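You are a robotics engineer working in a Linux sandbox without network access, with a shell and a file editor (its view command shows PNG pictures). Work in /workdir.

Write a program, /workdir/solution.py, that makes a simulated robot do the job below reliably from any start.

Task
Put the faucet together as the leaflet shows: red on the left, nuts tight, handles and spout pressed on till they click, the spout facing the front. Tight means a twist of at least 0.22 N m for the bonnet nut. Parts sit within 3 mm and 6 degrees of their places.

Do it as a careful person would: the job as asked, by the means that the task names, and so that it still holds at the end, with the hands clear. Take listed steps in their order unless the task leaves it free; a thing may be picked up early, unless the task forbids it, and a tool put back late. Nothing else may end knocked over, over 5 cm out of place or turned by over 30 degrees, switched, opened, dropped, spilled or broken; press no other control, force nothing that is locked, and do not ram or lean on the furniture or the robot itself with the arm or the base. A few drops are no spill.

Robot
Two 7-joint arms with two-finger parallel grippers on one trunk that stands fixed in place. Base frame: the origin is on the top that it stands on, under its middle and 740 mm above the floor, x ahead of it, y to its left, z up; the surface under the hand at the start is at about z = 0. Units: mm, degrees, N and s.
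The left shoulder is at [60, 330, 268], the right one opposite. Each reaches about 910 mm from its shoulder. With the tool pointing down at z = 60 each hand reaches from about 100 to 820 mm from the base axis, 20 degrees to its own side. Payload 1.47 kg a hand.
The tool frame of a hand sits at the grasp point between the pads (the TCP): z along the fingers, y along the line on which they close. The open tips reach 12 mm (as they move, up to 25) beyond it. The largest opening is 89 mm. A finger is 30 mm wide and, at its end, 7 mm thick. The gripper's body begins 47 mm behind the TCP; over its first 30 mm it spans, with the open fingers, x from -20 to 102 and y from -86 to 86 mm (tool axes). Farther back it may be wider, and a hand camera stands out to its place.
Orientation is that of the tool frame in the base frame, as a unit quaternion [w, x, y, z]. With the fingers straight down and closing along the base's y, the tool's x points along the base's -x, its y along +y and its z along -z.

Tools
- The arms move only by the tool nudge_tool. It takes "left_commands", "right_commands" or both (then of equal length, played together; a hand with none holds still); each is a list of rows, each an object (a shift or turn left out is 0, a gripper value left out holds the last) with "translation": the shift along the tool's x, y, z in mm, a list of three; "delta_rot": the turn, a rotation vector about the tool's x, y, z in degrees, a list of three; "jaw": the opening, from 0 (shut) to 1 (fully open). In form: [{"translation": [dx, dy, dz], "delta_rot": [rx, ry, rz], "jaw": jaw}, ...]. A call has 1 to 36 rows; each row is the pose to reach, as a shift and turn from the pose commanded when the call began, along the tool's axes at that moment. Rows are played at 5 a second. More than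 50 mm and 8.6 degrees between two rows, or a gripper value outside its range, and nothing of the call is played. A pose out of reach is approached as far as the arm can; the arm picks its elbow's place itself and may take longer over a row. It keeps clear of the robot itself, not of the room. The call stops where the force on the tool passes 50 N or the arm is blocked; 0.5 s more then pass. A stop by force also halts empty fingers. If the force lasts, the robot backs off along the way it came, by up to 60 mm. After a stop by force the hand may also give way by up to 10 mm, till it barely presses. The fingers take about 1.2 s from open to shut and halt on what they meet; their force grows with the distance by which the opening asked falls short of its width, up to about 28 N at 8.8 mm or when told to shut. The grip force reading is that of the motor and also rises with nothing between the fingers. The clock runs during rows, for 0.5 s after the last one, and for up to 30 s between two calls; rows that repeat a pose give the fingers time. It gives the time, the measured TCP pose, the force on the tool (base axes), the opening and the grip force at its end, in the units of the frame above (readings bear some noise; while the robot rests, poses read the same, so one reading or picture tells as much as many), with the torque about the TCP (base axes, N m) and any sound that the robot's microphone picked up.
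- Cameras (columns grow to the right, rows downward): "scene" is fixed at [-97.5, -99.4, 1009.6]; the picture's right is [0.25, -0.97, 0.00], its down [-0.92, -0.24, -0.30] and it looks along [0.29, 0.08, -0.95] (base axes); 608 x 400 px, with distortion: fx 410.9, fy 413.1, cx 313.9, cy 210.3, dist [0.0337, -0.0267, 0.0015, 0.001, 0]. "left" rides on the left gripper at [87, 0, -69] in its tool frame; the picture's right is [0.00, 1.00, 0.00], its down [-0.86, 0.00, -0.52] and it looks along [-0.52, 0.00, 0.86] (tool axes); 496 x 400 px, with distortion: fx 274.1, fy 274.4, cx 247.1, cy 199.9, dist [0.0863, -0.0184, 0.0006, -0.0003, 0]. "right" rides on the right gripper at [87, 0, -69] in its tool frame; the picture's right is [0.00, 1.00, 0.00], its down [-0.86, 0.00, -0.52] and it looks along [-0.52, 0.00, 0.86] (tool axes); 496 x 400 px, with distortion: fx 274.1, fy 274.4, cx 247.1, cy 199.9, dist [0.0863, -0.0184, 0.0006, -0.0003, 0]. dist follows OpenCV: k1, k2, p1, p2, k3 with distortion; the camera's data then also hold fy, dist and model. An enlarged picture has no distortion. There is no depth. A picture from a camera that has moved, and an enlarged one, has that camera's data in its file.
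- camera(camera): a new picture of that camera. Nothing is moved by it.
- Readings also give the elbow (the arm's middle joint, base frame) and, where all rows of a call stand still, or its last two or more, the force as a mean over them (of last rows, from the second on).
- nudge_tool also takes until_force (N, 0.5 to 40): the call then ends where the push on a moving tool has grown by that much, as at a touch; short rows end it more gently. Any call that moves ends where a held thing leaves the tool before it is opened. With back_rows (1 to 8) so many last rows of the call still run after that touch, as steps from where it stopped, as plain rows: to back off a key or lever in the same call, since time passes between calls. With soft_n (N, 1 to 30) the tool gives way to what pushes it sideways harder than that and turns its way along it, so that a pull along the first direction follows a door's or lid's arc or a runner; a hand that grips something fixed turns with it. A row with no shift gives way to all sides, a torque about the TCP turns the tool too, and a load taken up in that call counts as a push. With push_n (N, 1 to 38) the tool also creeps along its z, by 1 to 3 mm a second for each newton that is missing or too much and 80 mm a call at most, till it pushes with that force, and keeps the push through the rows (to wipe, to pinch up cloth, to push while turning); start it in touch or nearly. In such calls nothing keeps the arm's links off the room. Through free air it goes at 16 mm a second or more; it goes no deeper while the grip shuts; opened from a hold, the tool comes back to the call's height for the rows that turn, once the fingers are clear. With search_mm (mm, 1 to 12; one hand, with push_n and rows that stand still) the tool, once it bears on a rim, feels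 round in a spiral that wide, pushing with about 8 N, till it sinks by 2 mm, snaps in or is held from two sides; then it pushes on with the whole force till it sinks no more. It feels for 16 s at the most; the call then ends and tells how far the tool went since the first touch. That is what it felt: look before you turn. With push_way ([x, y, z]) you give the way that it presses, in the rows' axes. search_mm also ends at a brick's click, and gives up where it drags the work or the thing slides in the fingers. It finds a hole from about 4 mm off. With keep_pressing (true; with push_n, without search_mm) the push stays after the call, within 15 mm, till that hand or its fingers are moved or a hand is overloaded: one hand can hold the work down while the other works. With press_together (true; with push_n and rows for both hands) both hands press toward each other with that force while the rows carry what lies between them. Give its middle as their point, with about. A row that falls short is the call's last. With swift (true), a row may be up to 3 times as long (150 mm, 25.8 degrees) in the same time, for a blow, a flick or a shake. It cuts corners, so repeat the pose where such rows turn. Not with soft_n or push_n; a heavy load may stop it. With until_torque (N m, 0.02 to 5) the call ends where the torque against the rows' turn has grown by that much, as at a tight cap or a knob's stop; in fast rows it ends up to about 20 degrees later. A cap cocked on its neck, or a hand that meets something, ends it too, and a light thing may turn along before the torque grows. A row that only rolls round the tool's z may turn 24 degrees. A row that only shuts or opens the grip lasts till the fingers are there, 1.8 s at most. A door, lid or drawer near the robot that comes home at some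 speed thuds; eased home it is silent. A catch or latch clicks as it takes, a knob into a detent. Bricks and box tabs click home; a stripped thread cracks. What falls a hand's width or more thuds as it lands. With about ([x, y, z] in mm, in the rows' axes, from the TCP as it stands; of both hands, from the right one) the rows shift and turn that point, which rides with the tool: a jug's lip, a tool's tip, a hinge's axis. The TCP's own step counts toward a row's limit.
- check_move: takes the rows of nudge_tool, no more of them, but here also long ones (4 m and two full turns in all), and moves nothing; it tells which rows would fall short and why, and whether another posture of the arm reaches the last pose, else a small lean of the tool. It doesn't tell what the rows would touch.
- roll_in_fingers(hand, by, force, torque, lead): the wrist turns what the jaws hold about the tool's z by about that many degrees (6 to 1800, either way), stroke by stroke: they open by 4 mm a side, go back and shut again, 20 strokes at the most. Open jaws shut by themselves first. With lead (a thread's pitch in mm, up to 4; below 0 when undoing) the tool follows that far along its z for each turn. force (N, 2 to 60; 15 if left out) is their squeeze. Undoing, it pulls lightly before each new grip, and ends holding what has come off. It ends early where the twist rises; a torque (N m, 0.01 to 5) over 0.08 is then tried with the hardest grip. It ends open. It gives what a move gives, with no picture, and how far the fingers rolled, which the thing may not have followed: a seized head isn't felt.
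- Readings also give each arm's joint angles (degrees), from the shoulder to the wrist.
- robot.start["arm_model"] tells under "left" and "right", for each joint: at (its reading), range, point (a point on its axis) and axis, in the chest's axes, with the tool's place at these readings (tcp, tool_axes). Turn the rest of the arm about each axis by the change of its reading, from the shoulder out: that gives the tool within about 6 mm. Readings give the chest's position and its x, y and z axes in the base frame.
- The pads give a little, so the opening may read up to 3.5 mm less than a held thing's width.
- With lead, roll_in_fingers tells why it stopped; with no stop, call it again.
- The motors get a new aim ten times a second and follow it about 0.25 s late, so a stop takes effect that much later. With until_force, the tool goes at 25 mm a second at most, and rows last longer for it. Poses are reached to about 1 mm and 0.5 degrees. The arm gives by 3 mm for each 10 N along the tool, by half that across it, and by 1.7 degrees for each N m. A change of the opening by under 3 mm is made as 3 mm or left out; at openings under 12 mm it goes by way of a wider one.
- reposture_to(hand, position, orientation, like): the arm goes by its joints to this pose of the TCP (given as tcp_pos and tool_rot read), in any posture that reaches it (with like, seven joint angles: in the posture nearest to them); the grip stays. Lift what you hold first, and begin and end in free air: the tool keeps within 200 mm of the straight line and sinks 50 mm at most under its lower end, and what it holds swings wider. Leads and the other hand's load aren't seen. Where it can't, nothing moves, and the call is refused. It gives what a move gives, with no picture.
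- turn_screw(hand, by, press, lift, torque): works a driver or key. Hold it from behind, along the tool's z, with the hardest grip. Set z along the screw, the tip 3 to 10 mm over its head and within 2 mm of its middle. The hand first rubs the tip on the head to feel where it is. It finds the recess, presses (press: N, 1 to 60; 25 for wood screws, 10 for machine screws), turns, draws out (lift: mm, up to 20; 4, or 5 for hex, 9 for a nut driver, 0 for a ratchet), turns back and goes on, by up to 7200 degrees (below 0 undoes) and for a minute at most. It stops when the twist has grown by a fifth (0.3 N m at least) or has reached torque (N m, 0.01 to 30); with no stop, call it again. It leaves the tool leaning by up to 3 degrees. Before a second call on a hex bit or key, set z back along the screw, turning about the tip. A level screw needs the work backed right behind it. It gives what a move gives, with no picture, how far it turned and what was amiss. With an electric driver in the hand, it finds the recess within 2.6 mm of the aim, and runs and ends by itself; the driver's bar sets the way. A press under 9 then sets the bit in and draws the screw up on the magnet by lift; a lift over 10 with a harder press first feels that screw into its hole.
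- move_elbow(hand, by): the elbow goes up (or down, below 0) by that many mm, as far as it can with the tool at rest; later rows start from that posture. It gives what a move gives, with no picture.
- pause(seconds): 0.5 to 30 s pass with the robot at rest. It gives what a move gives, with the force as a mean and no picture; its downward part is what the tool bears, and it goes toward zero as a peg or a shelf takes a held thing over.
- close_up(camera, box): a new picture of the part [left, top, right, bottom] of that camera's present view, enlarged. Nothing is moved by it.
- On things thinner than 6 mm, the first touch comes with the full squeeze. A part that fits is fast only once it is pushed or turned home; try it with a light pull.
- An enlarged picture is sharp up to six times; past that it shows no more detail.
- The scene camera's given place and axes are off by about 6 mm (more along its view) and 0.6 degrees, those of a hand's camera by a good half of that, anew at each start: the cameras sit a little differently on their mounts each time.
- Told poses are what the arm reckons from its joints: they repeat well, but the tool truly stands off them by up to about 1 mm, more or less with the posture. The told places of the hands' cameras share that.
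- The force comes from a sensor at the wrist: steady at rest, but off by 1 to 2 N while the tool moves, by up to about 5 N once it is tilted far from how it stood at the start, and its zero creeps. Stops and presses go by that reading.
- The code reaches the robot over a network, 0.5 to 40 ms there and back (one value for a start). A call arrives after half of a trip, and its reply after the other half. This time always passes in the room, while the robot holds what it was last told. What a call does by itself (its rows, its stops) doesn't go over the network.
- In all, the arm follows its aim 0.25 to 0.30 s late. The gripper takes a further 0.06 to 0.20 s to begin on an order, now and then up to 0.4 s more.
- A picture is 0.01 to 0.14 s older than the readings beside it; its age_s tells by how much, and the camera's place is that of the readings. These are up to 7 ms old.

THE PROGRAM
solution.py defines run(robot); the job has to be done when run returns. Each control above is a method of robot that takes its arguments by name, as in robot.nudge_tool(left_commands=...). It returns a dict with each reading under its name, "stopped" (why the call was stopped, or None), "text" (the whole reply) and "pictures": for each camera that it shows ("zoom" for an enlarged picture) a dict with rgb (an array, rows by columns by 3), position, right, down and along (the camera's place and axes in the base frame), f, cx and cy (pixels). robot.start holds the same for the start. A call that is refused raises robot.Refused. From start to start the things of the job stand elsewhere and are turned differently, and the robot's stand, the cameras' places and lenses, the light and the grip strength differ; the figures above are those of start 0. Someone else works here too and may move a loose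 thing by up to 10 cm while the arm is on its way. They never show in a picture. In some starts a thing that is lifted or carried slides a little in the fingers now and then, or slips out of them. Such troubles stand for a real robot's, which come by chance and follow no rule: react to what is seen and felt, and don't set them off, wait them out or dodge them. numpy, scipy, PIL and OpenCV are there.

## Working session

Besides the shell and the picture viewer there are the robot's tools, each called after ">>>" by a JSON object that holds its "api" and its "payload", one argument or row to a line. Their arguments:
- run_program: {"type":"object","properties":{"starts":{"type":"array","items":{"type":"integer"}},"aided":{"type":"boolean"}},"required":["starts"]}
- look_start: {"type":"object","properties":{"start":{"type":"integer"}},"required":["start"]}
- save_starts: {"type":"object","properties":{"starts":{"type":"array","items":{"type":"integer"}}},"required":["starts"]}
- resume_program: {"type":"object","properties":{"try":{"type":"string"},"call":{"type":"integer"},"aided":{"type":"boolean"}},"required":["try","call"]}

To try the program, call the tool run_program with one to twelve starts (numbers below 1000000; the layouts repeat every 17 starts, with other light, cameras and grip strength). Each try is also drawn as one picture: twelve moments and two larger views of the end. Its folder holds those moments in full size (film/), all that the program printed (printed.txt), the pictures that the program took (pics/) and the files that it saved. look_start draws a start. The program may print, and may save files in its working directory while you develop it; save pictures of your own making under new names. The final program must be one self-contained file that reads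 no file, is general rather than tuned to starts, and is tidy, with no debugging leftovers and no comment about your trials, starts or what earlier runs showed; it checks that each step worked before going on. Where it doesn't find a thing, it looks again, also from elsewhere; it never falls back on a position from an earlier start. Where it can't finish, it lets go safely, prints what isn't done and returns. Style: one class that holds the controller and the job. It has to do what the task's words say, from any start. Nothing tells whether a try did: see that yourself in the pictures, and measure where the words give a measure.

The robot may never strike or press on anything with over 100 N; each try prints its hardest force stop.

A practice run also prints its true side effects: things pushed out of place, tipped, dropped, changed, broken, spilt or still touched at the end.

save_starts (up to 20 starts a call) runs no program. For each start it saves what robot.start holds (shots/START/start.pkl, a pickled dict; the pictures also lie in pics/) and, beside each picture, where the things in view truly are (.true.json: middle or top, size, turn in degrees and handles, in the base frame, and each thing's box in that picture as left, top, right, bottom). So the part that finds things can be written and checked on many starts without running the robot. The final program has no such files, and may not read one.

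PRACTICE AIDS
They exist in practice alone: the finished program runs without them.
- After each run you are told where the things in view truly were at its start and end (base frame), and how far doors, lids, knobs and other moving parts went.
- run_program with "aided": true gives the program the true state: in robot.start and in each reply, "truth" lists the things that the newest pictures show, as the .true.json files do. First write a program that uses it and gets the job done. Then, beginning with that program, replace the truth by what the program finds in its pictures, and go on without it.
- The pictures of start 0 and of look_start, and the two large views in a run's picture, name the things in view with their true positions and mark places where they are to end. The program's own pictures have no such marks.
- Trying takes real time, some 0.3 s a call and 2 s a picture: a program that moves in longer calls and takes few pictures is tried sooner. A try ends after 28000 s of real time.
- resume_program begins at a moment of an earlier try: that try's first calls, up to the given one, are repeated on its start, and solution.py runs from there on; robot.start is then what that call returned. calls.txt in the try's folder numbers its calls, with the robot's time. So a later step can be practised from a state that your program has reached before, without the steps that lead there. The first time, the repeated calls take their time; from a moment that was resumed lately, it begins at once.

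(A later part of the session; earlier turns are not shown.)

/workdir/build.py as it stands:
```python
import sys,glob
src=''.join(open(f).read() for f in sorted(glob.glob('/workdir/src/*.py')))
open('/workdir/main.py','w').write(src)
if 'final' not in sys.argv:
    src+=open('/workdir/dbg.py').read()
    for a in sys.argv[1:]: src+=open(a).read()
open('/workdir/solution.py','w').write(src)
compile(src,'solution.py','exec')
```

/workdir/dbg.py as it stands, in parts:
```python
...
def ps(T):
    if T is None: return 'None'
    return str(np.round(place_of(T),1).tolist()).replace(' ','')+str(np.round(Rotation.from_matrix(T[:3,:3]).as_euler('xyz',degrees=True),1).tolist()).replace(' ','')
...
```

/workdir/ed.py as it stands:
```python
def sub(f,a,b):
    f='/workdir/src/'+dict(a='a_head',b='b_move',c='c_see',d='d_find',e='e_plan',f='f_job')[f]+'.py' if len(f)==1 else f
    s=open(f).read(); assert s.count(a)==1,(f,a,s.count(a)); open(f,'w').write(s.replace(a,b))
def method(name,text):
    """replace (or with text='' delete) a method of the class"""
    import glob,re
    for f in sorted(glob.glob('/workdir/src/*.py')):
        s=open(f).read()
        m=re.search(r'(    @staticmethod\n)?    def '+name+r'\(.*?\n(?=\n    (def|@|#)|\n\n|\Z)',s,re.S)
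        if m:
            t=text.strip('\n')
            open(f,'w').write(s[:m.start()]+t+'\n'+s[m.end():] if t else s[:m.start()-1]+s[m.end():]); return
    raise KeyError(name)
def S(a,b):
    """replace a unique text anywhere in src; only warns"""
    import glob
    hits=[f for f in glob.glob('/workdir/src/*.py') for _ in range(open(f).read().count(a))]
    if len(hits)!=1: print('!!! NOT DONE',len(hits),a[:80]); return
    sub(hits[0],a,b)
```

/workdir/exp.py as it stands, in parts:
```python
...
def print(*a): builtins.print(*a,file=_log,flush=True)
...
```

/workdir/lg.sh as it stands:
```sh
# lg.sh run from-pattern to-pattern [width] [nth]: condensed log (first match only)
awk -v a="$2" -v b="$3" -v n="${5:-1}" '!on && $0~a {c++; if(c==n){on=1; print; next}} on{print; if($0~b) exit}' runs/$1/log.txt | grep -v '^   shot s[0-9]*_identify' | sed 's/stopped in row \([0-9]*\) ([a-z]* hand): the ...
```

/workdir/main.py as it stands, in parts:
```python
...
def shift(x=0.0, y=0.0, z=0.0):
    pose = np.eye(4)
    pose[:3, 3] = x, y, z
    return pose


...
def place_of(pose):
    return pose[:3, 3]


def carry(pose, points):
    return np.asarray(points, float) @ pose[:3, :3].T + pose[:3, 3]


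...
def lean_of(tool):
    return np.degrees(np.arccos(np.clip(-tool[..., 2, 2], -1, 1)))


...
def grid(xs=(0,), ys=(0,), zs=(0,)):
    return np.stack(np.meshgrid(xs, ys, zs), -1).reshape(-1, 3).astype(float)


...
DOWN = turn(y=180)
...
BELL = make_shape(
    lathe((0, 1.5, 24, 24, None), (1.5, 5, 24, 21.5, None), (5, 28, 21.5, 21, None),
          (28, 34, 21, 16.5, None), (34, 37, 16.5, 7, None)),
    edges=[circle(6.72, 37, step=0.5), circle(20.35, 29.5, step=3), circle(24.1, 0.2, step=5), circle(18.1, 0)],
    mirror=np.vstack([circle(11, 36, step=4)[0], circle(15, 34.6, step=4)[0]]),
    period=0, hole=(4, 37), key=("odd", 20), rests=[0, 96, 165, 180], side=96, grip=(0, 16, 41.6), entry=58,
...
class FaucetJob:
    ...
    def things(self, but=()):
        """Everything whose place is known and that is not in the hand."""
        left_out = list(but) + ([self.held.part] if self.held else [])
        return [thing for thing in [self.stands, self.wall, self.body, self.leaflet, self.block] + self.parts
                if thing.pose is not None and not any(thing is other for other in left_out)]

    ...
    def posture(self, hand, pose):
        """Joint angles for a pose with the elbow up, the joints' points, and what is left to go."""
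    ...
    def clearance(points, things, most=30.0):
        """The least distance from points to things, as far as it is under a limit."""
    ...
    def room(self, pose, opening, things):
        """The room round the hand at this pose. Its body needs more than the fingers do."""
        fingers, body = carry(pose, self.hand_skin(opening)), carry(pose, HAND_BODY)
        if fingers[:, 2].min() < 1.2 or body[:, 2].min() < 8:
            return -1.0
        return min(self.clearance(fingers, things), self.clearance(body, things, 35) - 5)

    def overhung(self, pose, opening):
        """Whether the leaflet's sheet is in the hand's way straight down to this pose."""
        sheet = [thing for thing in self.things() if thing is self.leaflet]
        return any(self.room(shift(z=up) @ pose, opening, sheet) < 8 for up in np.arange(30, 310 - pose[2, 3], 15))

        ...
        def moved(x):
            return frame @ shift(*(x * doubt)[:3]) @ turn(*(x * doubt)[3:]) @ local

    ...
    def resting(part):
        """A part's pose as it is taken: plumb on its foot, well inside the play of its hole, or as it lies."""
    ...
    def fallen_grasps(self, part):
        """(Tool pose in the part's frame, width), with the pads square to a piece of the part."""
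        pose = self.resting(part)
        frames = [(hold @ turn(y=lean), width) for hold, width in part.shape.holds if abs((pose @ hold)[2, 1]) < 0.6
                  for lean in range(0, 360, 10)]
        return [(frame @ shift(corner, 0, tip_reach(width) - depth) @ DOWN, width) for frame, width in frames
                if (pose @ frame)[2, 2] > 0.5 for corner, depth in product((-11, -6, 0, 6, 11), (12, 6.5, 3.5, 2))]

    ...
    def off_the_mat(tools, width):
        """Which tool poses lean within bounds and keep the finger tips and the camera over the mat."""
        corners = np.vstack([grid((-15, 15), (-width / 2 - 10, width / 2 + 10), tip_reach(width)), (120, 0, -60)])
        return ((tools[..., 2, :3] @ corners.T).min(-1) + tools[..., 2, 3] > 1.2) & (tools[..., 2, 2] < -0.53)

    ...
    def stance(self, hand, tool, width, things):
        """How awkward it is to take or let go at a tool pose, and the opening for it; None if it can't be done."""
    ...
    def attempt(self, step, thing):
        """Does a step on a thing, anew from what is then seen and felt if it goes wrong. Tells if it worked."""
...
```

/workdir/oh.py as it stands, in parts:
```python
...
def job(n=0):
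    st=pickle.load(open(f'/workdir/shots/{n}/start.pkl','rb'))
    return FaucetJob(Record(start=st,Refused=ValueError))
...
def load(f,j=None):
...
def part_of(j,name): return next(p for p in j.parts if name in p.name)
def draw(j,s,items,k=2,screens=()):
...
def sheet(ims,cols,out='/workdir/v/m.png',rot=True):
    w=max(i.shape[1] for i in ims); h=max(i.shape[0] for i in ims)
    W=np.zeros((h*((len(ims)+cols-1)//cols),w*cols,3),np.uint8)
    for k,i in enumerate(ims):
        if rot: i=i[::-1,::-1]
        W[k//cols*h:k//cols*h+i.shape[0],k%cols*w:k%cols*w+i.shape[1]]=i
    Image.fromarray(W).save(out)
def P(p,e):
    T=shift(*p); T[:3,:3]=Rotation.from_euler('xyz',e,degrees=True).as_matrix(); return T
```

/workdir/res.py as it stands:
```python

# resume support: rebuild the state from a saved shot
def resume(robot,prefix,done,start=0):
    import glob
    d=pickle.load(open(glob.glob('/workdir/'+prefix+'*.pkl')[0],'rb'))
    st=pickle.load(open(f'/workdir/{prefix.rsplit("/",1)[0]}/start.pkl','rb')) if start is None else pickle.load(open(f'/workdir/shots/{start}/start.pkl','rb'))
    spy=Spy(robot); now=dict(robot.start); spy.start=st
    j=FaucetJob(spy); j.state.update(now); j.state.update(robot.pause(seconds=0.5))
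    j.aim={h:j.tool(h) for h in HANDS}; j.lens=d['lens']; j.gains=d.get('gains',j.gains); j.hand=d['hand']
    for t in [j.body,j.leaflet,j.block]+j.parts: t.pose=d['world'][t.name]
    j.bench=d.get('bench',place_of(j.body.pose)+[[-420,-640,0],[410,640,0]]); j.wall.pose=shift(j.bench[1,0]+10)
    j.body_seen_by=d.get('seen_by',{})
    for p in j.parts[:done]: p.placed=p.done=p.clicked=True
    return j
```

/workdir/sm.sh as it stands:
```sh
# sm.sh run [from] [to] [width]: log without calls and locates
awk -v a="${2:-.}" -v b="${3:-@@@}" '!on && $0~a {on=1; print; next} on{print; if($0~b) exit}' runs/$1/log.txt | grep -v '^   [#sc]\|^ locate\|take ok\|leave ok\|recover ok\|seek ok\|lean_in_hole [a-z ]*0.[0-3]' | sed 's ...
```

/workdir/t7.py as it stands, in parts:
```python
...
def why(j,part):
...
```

```bash
cd /workdir; grep -n "fallen_pose.* 0\.[4-9]\|choose\|stand_up\|seek\|until_force\|!" runs/037_start88/log.txt | cut -c1-230 | head -50
```

```text
256: fallen_pose hot trim bell [330.42  17.52  64.  ] 0.42 [302.5,19.8,41.5][47.4,62.9,49.4] (3.9s)
446: fallen_pose hot trim bell [790.   304.    22.06] 0.52 [788.9,322.0,23.1][128.4,84.9,6.1] (2.9s)
447: seek ok (877.9s)
448: choose none (1.0s)
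449: choose none (97.6s)
450: choose none (1.1s)
451: choose none (104.9s)
456:   #387 1864.0 l nudge24 {'until_force': 6} [771.3,265.1,28.1][24.9,-0.1,-90.1] F[0.0,0.2,1.1] o0.0 g20.6 j[12,49,-8,89,9,18,91]  
457:   #388 1869.5 l nudge25 {'until_force': 8} [771.2,339.7,27.6][24.9,-0.1,-90.1] F[0.3,0.6,1.0] o0.0 g20.3 j[3,48,-4,90,10,17,82]  
459: stand_up ok (248.6s)
682: fallen_pose hot trim bell [789.22 372.    30.64] 0.68 [787.8,389.8,23.7][141.3,83.6,40.8] (2.9s)
683: seek ok (414.7s)
684: choose none (0.9s)
685: choose none (8.9s)
686: choose none (0.9s)
687: choose none (8.9s)
690:   #591 2264.2 l nudge35 {'until_force': 6} [785.6,411.8,49.2][-40.3,-32.9,87.4] F[0.1,0.3,1.1] o0.0 g22.5 j[-2,49,-6,87,-97,16,-18]  
691:   #592 2270.2 l nudge27 {'until_force': 8} [764.5,334.4,49.0][-40.3,-32.9,87.4] F[0.2,0.9,1.4] o0.0 g22.8 j[5,45,-4,93,-96,23,-14]  
693: stand_up ok (63.6s)
910: fallen_pose hot trim bell [787.41 308.    21.76] 0.70 [775.6,325.0,23.9][168.9,85.2,110.9] (3.0s)
911: seek ok (414.5s)
912: choose none (0.9s)
913: choose none (65.1s)
914: choose none (0.9s)
915: choose none (65.1s)
918:   #791 2662.4 l nudge24 {'until_force': 6} [775.3,268.6,27.8][-24.8,-0.2,90.0] F[0.0,0.0,0.5] o0.0 g22.6 j[-2,50,8,87,-22,20,-69]  
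919:   #792 2668.9 l nudge30 {'until_force': 8} [774.8,358.9,27.4][-24.8,-0.2,90.0] F[0.0,0.3,0.9] o0.0 g22.2 j[-14,50,13,88,-21,19,-79]  
921: stand_up ok (171.1s)
1142: fallen_pose hot trim bell [791.41 392.    30.64] 0.68 [787.9,409.7,23.8][137.2,83.3,37.5] (3.0s)
1143: seek ok (430.1s)
1144: choose none (0.9s)
1145: choose none (9.4s)
1146: choose none (0.9s)
1147: choose none (9.3s)
1151:   #995 3074.4 l nudge34 {'until_force': 6} [785.1,431.8,49.7][-40.0,-32.7,87.2] F[-0.3,0.3,0.7] o0.0 g22.7 j[0,49,-11,86,-95,11,-18]  
1152:   #996 3080.3 l nudge27 {'until_force': 8} [764.5,354.6,49.1][-40.0,-32.9,87.3] F[-0.5,0.6,0.7] o0.0 g22.7 j[7,45,-10,93,-95,18,-14]  
1154: stand_up ok (66.1s)
1418: fallen_pose hot trim bell [791.57 332.    30.64] 0.71 [775.9,344.9,23.8][-127.2,82.4,175.0] (2.9s)
1419: seek ok (509.6s)
1420: choose none (0.9s)
1421: choose none (68.5s)
1422: choose none (1.0s)
1423: choose none (67.1s)
1427:   #1229 3565.0 l nudge35 {'until_force': 6} [783.8,296.0,49.8][39.9,-32.9,-87.1] F[-0.4,-0.9,1.1] o0.0 g22.6 j[-14,50,21,89,84,11,20]  
1428:   #1230 3570.8 l nudge26 {'until_force': 8} [764.2,369.0,49.6][39.8,-32.8,-87.0] F[-0.2,-0.7,1.4] o0.0 g22.7 j[-21,47,19,93,82,18,17]  
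1430: stand_up ok (189.8s)
1431: !install: it doesn't stay upright
1703: fallen_pose hot trim bell [787.57 400.    30.64] 0.73 [777.2,415.5,23.9][177.0,85.1,98.7] (2.9s)
1704: seek ok (517.6s)
1705: choose none (0.9s)
```

```bash
cd /workdir && cat t7.py; sed -n '668,682p;896,910p' runs/037_start88/log.txt | grep shot
```

```text
from oh import *
from collections import Counter
def why(j,part):
  G=j.fallen_grasps(part); print(len(G)); pose=j.resting(part)
  things=j.things(but=[part])
  for tilt in (part.shape.rights,part.shape.side):
    goals=np.array(j.rests_for(part,tilt)); print([s for s in j.free_spots(part)])
    c=Counter()
    for g,w in G:
        T=pose@g
        if not j.off_the_mat(T,w): c['mat']+=1; continue
        if not j.off_the_mat(goals@g,w).any(): c['goalmat']+=1; continue
        if min(j.room(shift(z=u)@T,w+gap,[Record(shape=part.shape,pose=pose)]) for u,gap in((0,3),(20,14)))<=0.5: c['own']+=1; continue
        if j.room(T,w,things)<1: c['room']+=1; continue
        if min(j.room(shift(z=u)@T,w+7,things) for u in(0,15,35,70))<1: c['roomup']+=1; continue
        if not any(j.stance(h,T,w,things) for h in HANDS): c['stance']+=1; continue
        c['pick']+=1
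    print(tilt,c)
if __name__=='__main__':
  j=job(); s=load('runs/021_start9/s298',j); part=part_of(j,'cold cart'); part.pose=P(*eval(open('v/p.txt').read())); part.near=place_of(part.pose)
  why(j,part)
  sheet([draw(j,load('runs/021_start9/s29%d'%k),[(part.shape,part.pose)],1) for k in (7,8)]+[load(f).rgb for f in sorted(glob.glob('runs/021_start9/s*glance.png'))[-2:]],2)
   shot s246_find_on_things_hot_trim_bell
   shot s247_examine_hot_trim_bell
   shot s248_examine_hot_trim_bell
   shot s249_examine_hot_trim_bell
   shot s339_find_on_things_hot_trim_bell
   shot s340_examine_hot_trim_bell
   shot s341_examine_hot_trim_bell
   shot s342_examine_hot_trim_bell
```

```bash
cd /workdir && cat > t18.py <<'E'
from t7 import *
j=job(0); ims=[]
for ks,pose in (((247,248,249),P([787.8,389.8,23.7],[141.3,83.6,40.8])),((340,341,342),P([775.6,325.0,23.9],[168.9,85.2,110.9]))):
    S=[load(f'runs/037_start88/s{k}',j) for k in ks]
    part=part_of(j,'hot trim'); part.pose=pose; part.near=place_of(pose)
    j.wall.pose=shift(carry(pose,BELL.skin)[:,0].max()); print(pose[:3,2],j.wall.pose[0,3])
    ims+=[draw(j,s,[(BELL,pose)],1) for s in S]
    why(j,part)
sheet(ims,3)
E
python3 t18.py
```

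```text
[-0.18 -0.98 -0.09] 811.4006462204736
7400
[array([500.  , 409.79,   0.  ]), array([500.  , 249.88,   0.  ]), array([440. , 569.7,   0. ])]
15 Counter({'mat': 3798, 'goalmat': 3405, 'room': 142, 'own': 55})
[array([500.  , 409.79,   0.  ]), array([500.  , 249.88,   0.  ]), array([440. , 569.7,   0. ])]
96 Counter({'mat': 3798, 'room': 2862, 'own': 689, 'stance': 39, 'goalmat': 12})
[ 0.53 -0.84 -0.08] 808.0145486385952
7400
[array([500.  , 249.88,   0.  ]), array([500.  , 409.79,   0.  ]), array([440. , 569.7,   0. ])]
15 Counter({'mat': 3721, 'goalmat': 3474, 'room': 150, 'own': 55})
[array([500.  , 249.88,   0.  ]), array([500.  , 409.79,   0.  ]), array([440. , 569.7,   0. ])]
96 Counter({'mat': 3721, 'room': 2936, 'own': 695, 'goalmat': 24, 'roomup': 15, 'pick': 7, 'stance': 2})
```

View /workdir/v/m.png

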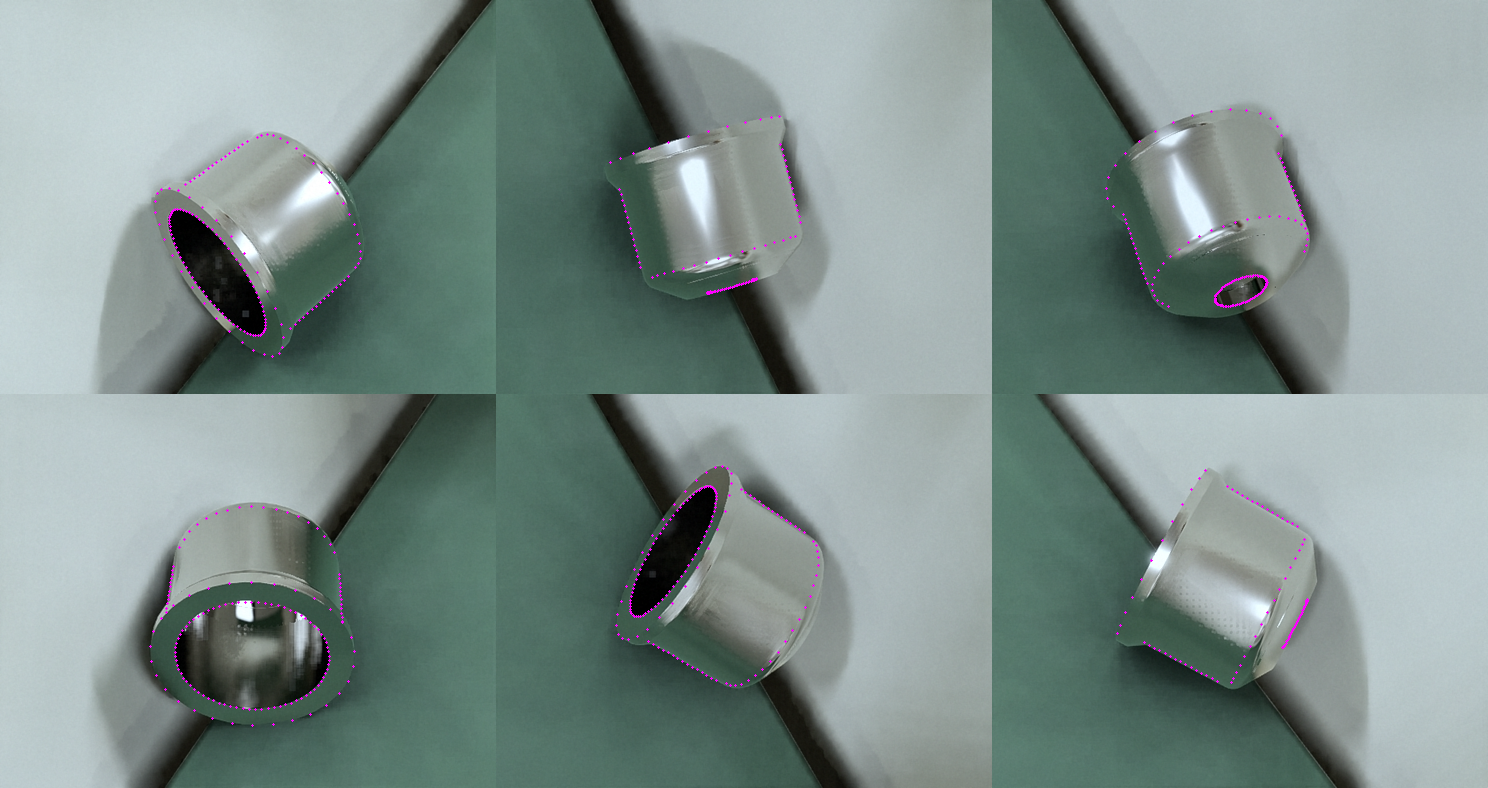

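```bash
cd /workdir && cat > t18.py <<'E'
from t7 import *
j=job(0); ims=[]
for ks,pose in (((247,248,249),P([788.9,322.0,23.1],[128.4,84.9,6.1])),((247,248,249),P([787.8,389.8,23.7],[141.3,83.6,40.8])),((340,341,342),P([775.6,325.0,23.9],[168.9,85.2,110.9]))):
    S=[load(f'runs/037_start88/s{k}',j) for k in ks]
    part=part_of(j,'hot trim'); part.pose=pose; part.near=place_of(pose)
    j.wall.pose=shift(carry(pose,BELL.skin)[:,0].max()); print(pose[:3,2],j.wall.pose[0,3])
    pose=j.resting(part); things=j.things(but=[part]); seen=set()
    for g,w in j.fallen_grasps(part):
        T=pose@g
        if not j.off_the_mat(T,w) or w!=37: continue
        own=min(j.room(shift(z=u)@T,w+gap,[Record(shape=part.shape,pose=pose)]) for u,gap in((0,3),(20,14)))
        key=tuple(np.round(T[:3,:3].ravel(),2))
        if own<=0.5 or j.room(T,w,things)<1 or key in seen: continue
        seen.add(key)
        a,p,m=j.posture('left',T)
        print(ps(T@DOWN),'lean',lean_of(T).round(),'room',round(j.room(T,w+7,things),1),a.round(),round(m,1),'wrist',round(j.clearance(p[5:],j.things(but=[j.stands]),200)),j.overhung(T,w+7),j.stance('left',T,w,things))
E
python3 t18.py
```

```text
[-0.53 -0.85 -0.06] 809.2208758223485
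[763.6,315.3,33.9][4.1,-39.9,-34.8] lean 40.0 room 7.5 [ 1. 46.  0. 92. 75. 18. 79.] 0.1 wrist 130 False namespace(cost=np.float64(11.410330683718591), opening=59)
[763.3,315.7,31.8][3.7,-29.9,-34.0] lean 30.0 room 9.3 [  1.  47.   0.  91.  42.  19. 110.] 0.0 wrist 113 False namespace(cost=np.float64(7.565092885973657), opening=59)
[764.9,314.5,34.8][3.4,-20.0,-33.3] lean 20.0 room 3.2 [  0.  48.   0.  85.  17.  29. 134.] 0.1 wrist 92 False namespace(cost=np.float64(9.54180802085957), opening=59)
[759.6,317.9,31.9][-4.1,39.9,145.2] lean 40.0 room 1.2 [   1.   46.    0.   93.   76.   18. -102.] 0.1 wrist 135 False namespace(cost=np.float64(23.01915361159964), opening=44)
[770.1,310.5,44.6][-4.9,49.9,144.0] lean 50.0 room 0.3 [  -0.   46.    0.   92.   99.   23. -124.] 0.1 wrist 139 False None
[-0.18 -0.98 -0.09] 811.4006462204736
[766.8,373.8,33.9][6.5,-39.8,-14.5] lean 40.0 room 13.2 [ 2. 48.  0. 92. 80.  2. 91.] 0.2 wrist 141 False None
[764.8,374.2,34.3][5.8,-29.9,-13.2] lean 30.0 room 16.9 [ -3.  46.   0.  96.  16.   8. 150.] 0.1 wrist 122 False None
[768.2,373.5,34.8][5.3,-19.9,-12.1] lean 21.0 room 7.6 [ -4.  48.   0.  86.   0.  25. 165.] 0.1 wrist 96 False None
[777.9,371.1,41.7][-7.7,49.7,163.8] lean 50.0 room 1.2 [-11.  52.   0.  99. -34. -24.  14.] 0.1 wrist 145 False None
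[ 0.53 -0.84 -0.08] 808.0145486385952
[770.8,299.1,34.2][6.1,-39.8,28.1] lean 40.0 room -0.2 [  7.  49.   0.  87. -66.  30. -88.] 0.4 wrist 112 False None
[770.3,299.0,32.1][5.4,-29.9,29.3] lean 30.0 room 2.0 [   6.   50.    0.   83.  -43.   32. -109.] 0.0 wrist 96 False namespace(cost=np.float64(19.934984674341333), opening=44)
```

```bash
cd /workdir && cat > e4.py <<'E'
from ed import *
S('''        ends = min(self.clearance(carry(pose, points), [self.stands]) for pose in (start, goal))

''','''
        def margin_from(thing):
            """The hand can't pass over the robot or the wall, so it may stay as near as it is at either end."""
            ends = min(self.clearance(carry(pose, points), [thing]) for pose in (start, goal))
            if thing is self.stands:
                return min(ends - 8, margin / 2)
            return min(ends - 1, margin) if thing is self.wall else margin

''')
S('''            return (moved[:, 2].min() > 70 and self.clearance(moved, others, margin) >= margin
                    and self.clearance(moved, [self.stands]) >= min(ends - 8, margin / 2))
''','''            return moved[:, 2].min() > 70 and all(self.clearance(moved, [thing], by) >= by for thing, by in margins)
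''')
S('''        exits = list(grid(1,''','''        margins = [(thing, margin_from(thing)) for thing in self.things()]
        exits = list(grid(1,''')
E
python3 e4.py; sed -n '436,452p' runs/037_start88/log.txt | cut -c1-170
```

```text
   shot s150_examine_hot_trim_bell
   #373 1805.5 l nudge7  [703.4,254.0,246.4][23.9,2.6,-57.6] F[-0.1,0.6,0.6] o88.9 g0.1 j[35,25,-29,90,-8,51,137]  
   #374 1806.3 l move_0 {'by': 150} [703.3,253.9,246.2][23.9,2.6,-57.6] F[0.2,0.8,0.3] o88.9 g0.1 j[35,25,-29,90,-8,51,136]  ['left hand out of reach,approached as far as
   shot s151_examine_hot_trim_bell
   #377 1813.0 l nudge28  [536.0,270.9,240.2][-0.2,0.2,135.0] F[0.1,0.2,0.3] o88.9 g0.0 j[28,1,-21,114,0,65,-38]  
   #378 1816.9 l nudge17  [685.7,248.7,237.3][-14.0,-21.7,58.1] F[0.1,0.7,0.7] o88.9 g0.2 j[33,18,-24,102,-11,40,-107]  
   shot s152_examine_hot_trim_bell
 locate hot trim bell 0.24 [782.5,307.4,8.4][-2.5,7.6,-4.3] from [783.1,307.8,8.5][-1.6,6.0,-4.2] (0.1s)
 locate hot trim bell 0.52 [788.9,322.0,23.1][128.4,84.9,6.1] from [788.4,321.0,22.9][96.7,84.0,-26.8] (0.1s)
 locate hot trim bell 0.33 [778.7,310.9,38.2][-173.4,7.4,171.1] from [778.6,310.7,37.8][-174.8,7.4,171.2] (0.1s)
 fallen_pose hot trim bell [790.   304.    22.06] 0.52 [788.9,322.0,23.1][128.4,84.9,6.1] (2.9s)
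 seek ok (877.9s)
 choose none (1.0s)
 choose none (97.6s)
 choose none (1.1s)
 choose none (104.9s)
   #382 1848.9 l nudge1  [685.5,249.3,237.5][-14.5,-21.6,58.3] F[0.0,0.4,0.9] o0.0 g20.5 j[33,18,-24,103,-11,40,-107]  
```

```bash
cd /workdir && grep -n "1816.9\|1813.0" runs/037_start88/calls.txt; cat > x1.py <<'E'
CAP=700
def run(robot):
    j=resume(robot,'runs/037_start88/s152',4,88 if False else 3); part=j.parts[4]
    part.pose=P_([788.9,322.0,23.1],[128.4,84.9,6.1]); j.wall.pose=shift(809.2)
    print(j.attempt(j.install,part))
    j.attempt(j.withdraw,j.stands)
def P_(p,e):
    T=shift(*p); T[:3,:3]=Rotation.from_euler('xyz',e,degrees=True).as_matrix(); return T
E
cp runs/035_start88/start.pkl runs/037_start88/; sed -i 's/88 if False else 3/None/' x1.py; python3 build.py res.py x1.py
```

```text
950:950 1813.0 s nudge_tool
951:951 1816.9 s nudge_tool
952:952 1816.9 s close_up
```

>>> {"api": "resume_program", "payload": {
  "try": "037_start88",
  "call": 951
}}

```text
start 88: the program ran to its end; ended at 2073 s after 126 calls; force stops 0; side effects: none; picture: runs/038_start88/film.png
truly, at the start (base frame, mm): hot cartridge middle [314.0, 172.0, 28.0], turned -32.0 degrees; trim bell middle [481.0, -49.0, 18.0], turned 177.0 degrees; cold cartridge middle [462.0, 152.0, 28.0], turned 138.0 degrees; trim bell middle [249.0, -337.0, 18.0], turned -105.0 degrees; spout collar middle [280.0, 20.0, 12.0], turned 173.0 degrees; bonnet nut middle [262.0, -77.0, 7.0], turned -103.0 degrees; hot handle middle [395.0, -263.0, 16.0], turned -79.0 degrees; bonnet nut middle [173.0, -210.0, 7.0], turned -139.0 degrees; cold handle middle [424.0, -140.0, 16.0], turned -101.0 degrees; faucet spout middle [278.0, 285.0, 84.0], turned -88.0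 degrees; leaflet middle [642.0, -74.0, 133.0], turned -88.0 degrees; drilled block middle [282.0, 325.0, 14.0], turned -88.0 degrees
truly, at the end (base frame, mm): hot cartridge middle [370.0, 101.0, 73.0], turned 89.0 degrees; trim bell middle [371.0, 101.0, 62.0], turned 54.0 degrees; cold cartridge middle [370.0, -1.0, 73.0], turned -97.0 degrees; trim bell middle [249.0, -337.0, 18.0], turned -105.0 degrees; spout collar middle [280.0, 20.0, 12.0], turned 173.0 degrees; lift rod middle [253.0, 392.0, 66.0], turned -88.0 degrees; bonnet nut middle [370.0, -1.0, 68.0], turned -88.0 degrees; hot handle middle [395.0, -263.0, 16.0], turned -79.0 degrees; bonnet nut middle [370.0, 101.0, 68.0], turned -178.0 degrees; cold handle middle [424.0, -140.0, 16.0], turned -101.0 degrees; faucet spout middle [278.0, 285.0, 84.0], turned -88.0 degrees
True
```

```bash
cd /workdir; sed -n '1,24p' runs/038_start88/log.txt | cut -c1-170; echo; sh sm.sh 035_start85 "choose spout collar" "install ok" 150 | head -70
```

```text
 choose none (1.0s)
 choose hot trim bell left take [761.3,316.7,35.7][3.7,-29.9,-34.0] 5.9 o59 leave [509.7,415.4,43.9][6.0,-0.0,-162.0] 0.2 o59 drop 0 (20.9s)
   #5 1838.0 l nudge27  [539.2,300.5,152.7][0.2,-0.2,-136.5] F[0.0,0.4,0.2] o88.9 g0.1 j[34,8,-31,121,6,52,43]  
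   #6 1843.0 l nudge22  [760.7,316.8,80.4][3.6,-30.0,-33.8] F[0.0,-0.2,0.8] o88.9 g0.1 j[14,42,-18,92,55,29,106]  
   shot s001_glance
   shot s002_look_again_hot_trim_bell
 locate hot trim bell 0.62 [788.8,322.0,23.1][128.4,84.9,3.5] from [788.9,322.0,23.1][128.4,84.9,6.1] (0.1s)
   #9 1844.6 l nudge1  [760.7,316.9,80.4][3.6,-30.0,-33.8] F[0.0,-0.1,1.0] o58.7 g0.0 j[14,42,-18,92,55,29,106]  
   #10 1845.5 l nudge2  [760.8,318.0,80.4][3.7,-29.9,-36.3] F[0.0,0.0,0.9] o58.7 g0.3 j[13,42,-18,91,55,30,104]  
   #11 1847.9 l nudge9 {'until_force': 6} [761.0,317.8,35.6][3.7,-30.0,-36.7] F[0.0,0.0,1.1] o58.7 g0.2 j[11,47,-14,90,58,27,99]  
   #12 1849.3 l nudge1  [761.0,317.7,35.9][3.7,-30.0,-36.7] F[-0.1,-0.1,1.2] o36.7 g27.4 j[11,47,-14,90,58,27,99]  
   #13 1852.2 l nudge12  [760.4,317.7,99.9][3.7,-30.0,-36.7] F[0.1,-0.3,0.5] o36.7 g27.7 j[14,40,-18,91,53,32,105]  
 take ok (17.9s)
   #15 1857.4 l nudge23  [510.0,415.8,150.8][6.1,-0.3,-162.0] F[0.3,0.2,-0.3] o36.7 g27.5 j[5,3,-18,127,9,50,-1]  
   shot s003_held_shots
 look_in_hand hot trim bell [10.0,19.0,-21.6][-94.3,62.7,177.7] (0.9s)
   #17 1860.3 l nudge10  [508.5,414.0,64.3][4.2,3.3,-163.1] F[0.1,0.4,-0.1] o36.7 g27.7 j[5,12,-16,134,14,31,-6]  
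   #18 1867.8 l nudge36 {'until_force': 2.5} [509.1,414.3,45.6][4.0,2.7,-163.1] F[-0.1,0.1,0.7] o36.7 g28.2 j[8,15,-18,134,17,30,-8] stopped in row 35 (left hand): the fo
 sink short 3.0 off [ 0.68 -0.19] (8.7s)
   #19 1869.2 l nudge1  [509.1,414.2,45.5][4.0,2.7,-163.1] F[0.2,0.5,0.3] o58.3 g0.1 j[8,15,-18,134,17,30,-8]  
   #20 1871.6 l nudge9  [506.5,416.9,95.2][4.0,2.7,-163.1] F[0.3,0.4,0.4] o58.3 g0.0 j[9,8,-21,133,11,37,-4]  
 leave ok (23.0s)
 stand_up ok (63.0s)
   #22 1875.7 l nudge10  [508.9,520.4,313.9][13.8,-6.4,-138.6] F[0.2,0.2,0.6] o88.6 g0.2 j[-2,4,-29,99,17,82,8]  

 choose spout collar right take [430.8,-219.2,38.8][0,0,-165] 0.1 o56.4 leave [363.4,-49.6,82.8][0,-0,-104.8] 1.4 o56.4 drop 13 (23.5s)
 look_at_grip spout collar [0.7,0.2,-39.1][0,0,165] (0.8s)
 look_in_hand spout collar [1.3,-0.1,-39.6][0.3,0.1,165] (1.0s)
 look_at_goal 0.00 0.45 (2.0s)
 sink short 10.5 off [0.71 0.42] (1.7s)
 sink short 10.5 off [1.4  0.16] (1.6s)
 sink short 10.4 off [ 0.64 -0.03] (1.4s)
 look_in_hand spout collar [0.9,-0.1,-39.1][0.4,0.3,165] (0.9s)
 sink short 11.1 off [-0.35  0.22] (1.5s)
 sink short 10.8 off [0.45 0.54] (1.3s)
 sink short 11.1 off [0.3  0.39] (1.5s)
 look_in_hand spout collar [1.7,-0.1,-39.3][0.3,0.9,165] (1.3s)
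 sink short 10.8 off [-0.55  0.35] (1.6s)
 sink short 10.2 off [-0.54  0.05] (1.6s)
 sink short 10.9 off [-0.7   0.99] (1.5s)
 look_in_hand spout collar [1.7,0.3,-39.5][0.2,1.7,165] (1.1s)
 sink short 10.3 off [-0.28  0.59] (1.4s)
 sink short 10.6 off [0.24 0.32] (1.5s)
 sink short 10.3 off [-0.38  0.32] (1.4s)
 look_in_hand spout collar [1.9,0,-39.2][0.3,2.2,165] (0.8s)
 sink short 10.9 off [0.16 0.76] (1.3s)
 sink short 10.9 off [0.21 0.05] (1.3s)
 sink short 10.8 off [0.11 0.72] (1.5s)
 look_in_hand spout collar [1.9,0.2,-39.4][0.2,2.6,165] (1.0s)
 sink short 10.6 off [0.7  0.39] (1.4s)
 sink short 10.5 off [0.2  0.39] (1.6s)
 sink short 10.5 off [0.21 0.06] (1.6s)
 look_in_hand spout collar [2,-0.1,-39.4][0.1,3.1,165] (1.3s)
 sink short 10.5 off [0.03 0.41] (1.4s)
 sink short 10.3 off [ 0.22 -0.39] (1.4s)
 sink short 10.1 off [ 0.64 -0.46] (1.8s)
 look_in_hand spout collar [2.1,-0.5,-39.3][0.3,2.8,165] (1.0s)
 sink short 10.5 off [0.67 0.09] (1.5s)
 sink short 10.3 off [0.11 0.19] (1.4s)
 sink short 10.7 off [0.42 0.09] (1.5s)
 look_in_hand spout collar [1.9,-0.2,-39.2][0.2,3.2,165] (1.2s)
 sink short 10.6 off [ 0.3  -0.11] (1.2s)
 sink short 10.5 off [ 0.32 -0.06] (1.4s)
 sink short 10.6 off [0.55 0.08] (1.3s)
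 look_in_hand spout collar [2.4,-0.3,-39.1][0.2,3.3,165] (1.3s)
 sink short 10.6 off [-0.02 -0.52] (1.2s)
 sink short 10.7 off [0.79 0.56] (1.5s)
 sink short 10.5 off [0.6  0.01] (1.4s)
 look_in_hand spout collar [2.3,-0.4,-39][0.2,3.7,165] (1.4s)
 sink short 10.3 off [ 0.11 -0.06] (1.3s)
 sink short 10.6 off [-0.28  0.18] (1.4s)
 sink short 10.5 off [0.39 0.64] (1.3s)
 !leave: it doesn't go onto its seat
 !install: it doesn't go onto its seat
 look_in_hand spout collar [2.4,-0.1,-38.6][-0.1,4.7,165] (1.2s)
 sink short 1.4 off [-0.03  0.08] (4.8s)
 choose spout collar right take [500,-399.8,38.8][0,-0,174] 0.0 o56.4 leave [362.3,-50.7,82.8][0,-0,-105] 1.4 o56.4 drop 13 (29.6s)
 look_at_grip spout collar [-0.3,0.2,-38.3][0,0,150] (0.6s)
 look_in_hand spout collar [0.2,0.3,-39][0.2,0,150] (1.3s)
 look_at_goal 0.00 0.90 (0.8s)
 sink short -1.0 off [ 0.29 -0.07] (4.0s)
 measure spout collar [0.9,0.4,-0.6][0,0,-0] (5.9s)
 install ok (57.7s)
```

```bash
cd /workdir && sh lg.sh 035_start85 "look_in_hand spout collar" "install" 130 | grep -v "shot\|sink short\|look_in" | sed 's/{.until_force.: 2.5}//' | cut -c1-110 | sed -n '1,26p'; echo; sh lg.sh 035_start85 "look_at_goal 0.00 0.90" "install" 130 | head -5;  grep "calibrate" runs/035_start85/log.txt | grep -v shot | cut -c1-200; grep -h "sink short" runs/03[045]_*/log.txt | wc -l; for f in runs/03[045]_*/log.txt; do awk '/look_at_goal/{n=0} /sink short/{n++} /look_in_hand/{p=$2" "$3} /leave/{ if(n>6) printf "%s:%d ", p, n; n=0}' $f; done
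```

```text
 look_at_goal 0.00 0.45
   #876 1553.0 r nudge6  [363.7,-47.7,110.8][0.2,0.0,-105.1] F[0.2,-0.1,0.3] o34.4 g28.5  
   #877 1555.2 r nudge27  [364.3,-47.5,107.1][0.2,0.0,-105.1] F[0.1,-0.1,1.0] o34.4 g27.9 STOP8
   #878 1556.2 r nudge2  [363.8,-47.7,109.7][0.2,0.0,-105.1] F[0.1,-0.5,0.1] o34.4 g27.5  
   #879 1558.1 r nudge25  [364.6,-47.4,107.1][0.2,0.0,-105.1] F[0.3,-0.4,1.2] o34.4 g27.9 STOP7
   #880 1559.2 r nudge2  [364.1,-48.5,109.3][0.3,-0.5,-104.6] F[0.1,-0.3,0.3] o34.4 g28.2  
   #881 1561.0 r nudge24  [364.3,-48.7,107.0][0.3,-0.5,-104.6] F[0.3,-0.1,0.9] o34.4 g28.1 STOP7
   #883 1562.3 r nudge2  [364.0,-47.6,108.8][0.6,0.2,-104.5] F[0.3,0.1,0.1] o34.4 g27.9  
   #884 1564.2 r nudge24  [363.6,-47.4,107.2][0.5,0.2,-104.5] F[0.3,-0.4,0.9] o34.4 g28.0 STOP7
   #885 1565.2 r nudge2  [362.7,-47.9,109.0][0.6,0.2,-105.1] F[0.5,-0.2,0.6] o34.4 g28.0  
   #886 1567.0 r nudge25  [362.8,-48.0,106.9][0.6,0.2,-105.1] F[0.3,0.0,1.0] o34.4 g27.7 STOP6
   #887 1567.9 r nudge2  [364.8,-48.7,109.8][0.6,0.2,-105.1] F[0.1,-0.2,0.6] o34.4 g28.0  
   #888 1569.8 r nudge25  [364.7,-48.6,107.2][0.6,0.2,-105.1] F[0.5,-0.1,1.2] o34.4 g27.9 STOP7
   #890 1571.1 r nudge2  [363.2,-47.0,110.2][0.2,0.7,-104.5] F[0.4,-0.2,0.3] o34.4 g27.6  
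   #891 1573.2 r nudge26  [362.5,-46.3,107.1][0.3,0.6,-104.5] F[0.2,-0.4,1.3] o34.4 g28.1 STOP8
   #892 1574.2 r nudge2  [363.3,-49.3,109.0][0.3,0.6,-104.5] F[0.3,-0.3,0.4] o34.4 g28.3  
   #893 1576.3 r nudge25  [362.2,-49.1,106.5][0.6,0.8,-104.9] F[0.6,0.0,0.3] o34.4 g27.7 STOP8
   #894 1577.3 r nudge2  [364.2,-46.6,109.8][0.6,0.8,-104.9] F[0.3,-0.4,0.4] o34.4 g28.0  
   #895 1579.3 r nudge25  [364.1,-46.4,107.2][0.6,0.8,-105.1] F[0.5,-0.5,0.8] o34.4 g28.1 STOP7
   #897 1580.6 r nudge2  [360.8,-47.8,110.1][0.9,1.5,-105.1] F[0.4,-0.3,0.4] o34.4 g28.3  
   #898 1582.5 r nudge25  [361.0,-47.2,106.9][1.0,1.5,-104.9] F[0.4,-0.3,0.9] o34.4 g28.0 STOP7
   #899 1583.4 r nudge2  [363.8,-49.7,109.1][0.9,1.6,-104.6] F[0.4,-0.7,-0.2] o34.4 g27.6  
   #900 1585.5 r nudge24  [363.7,-49.6,107.2][0.9,1.6,-104.6] F[0.8,-0.3,0.9] o34.4 g28.4 STOP8
   #901 1586.4 r nudge2  [362.9,-46.7,109.7][0.9,1.6,-104.6] F[0.3,-0.3,0.1] o34.4 g28.0  
   #902 1588.3 r nudge25  [362.9,-46.4,106.9][0.9,1.6,-104.6] F[0.7,0.0,0.8] o34.4 g27.9 STOP7
   #904 1589.6 r nudge2  [361.5,-49.1,109.1][0.7,2.1,-105.1] F[0.6,-0.1,0.4] o34.4 g28.1  

 look_at_goal 0.00 0.90
   #981 1702.7 r nudge6  [361.5,-48.8,110.6][-0.1,0.2,-104.8] F[0.4,-0.5,-0.1] o33.7 g28.3  
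   #982 1708.7 r nudge27 {'until_force': 2.5} [362.3,-49.5,95.0][0.0,-0.3,-105.3] F[0.2,-0.5,0.2] o33.7 g28.3  
 sink short -1.0 off [ 0.29 -0.07]
   #983 1709.9 r nudge1  [362.3,-49.5,95.0][0.0,-0.3,-105.3] F[0.1,-0.3,0.6] o57.0 g0.0  
 calibrate left [ 0.03 -1.49 -0.33  0.12  0.17 -0.33  0.37] [370.4,-49.6,0.0][0.0,0.0,0.2] (23.6s)
 calibrate right [ 0.22  1.8  -3.08 -0.07  0.06  0.02  0.15] [369.3,-50.7,0.0][0.0,0.0,-0.0] (25.7s)
694
hot trim:12 cold handle:8 hot bonnet:7 spout collar:13 cold handle:9 spout [-36.5,0.1,-55.1][-50.0,0.1,-89.5]:13 spout collar:7 cold trim:13 hot bonnet:10 lift rod:16 spout [-49.4,0.2,-50.5][51.3,20.1,73.7]:18 hot bonnet:9 cold trim:7 spout collar:11 hot bonnet:18 spout [-58.2,1.0,-70.4][52.2,0.1,88.8]:8 spout collar:33 cold handle:9 spout [-52.1,-0.3,-64.3][-49.9,-0.3,-89.2]:9 
```

```bash
cd /workdir && python3 build.py final && python3 -m py_compile solution.py && awk 'length>120' solution.py | wc -l; python3 -m pyflakes solution.py 2>&1 | head; grep -n "open(\|pickle\|truth\|log(" solution.py; rm -rf src_039; cp -r src src_039; cp solution.py final_039.py; md5sum solution.py
```

```text
0
python3.13: No module named pyflakes
1409:        return self.in_the_open(part, [turn(y=tilt) @ turn(z=spin) for spin in spins])
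1411:    def in_the_open(self, part, attitudes):
1609:                             (self.in_the_open(part, [self.resting(part)]), np.inf)):
7553e859eca9db32fb79a8dd4ed75848  solution.py
```

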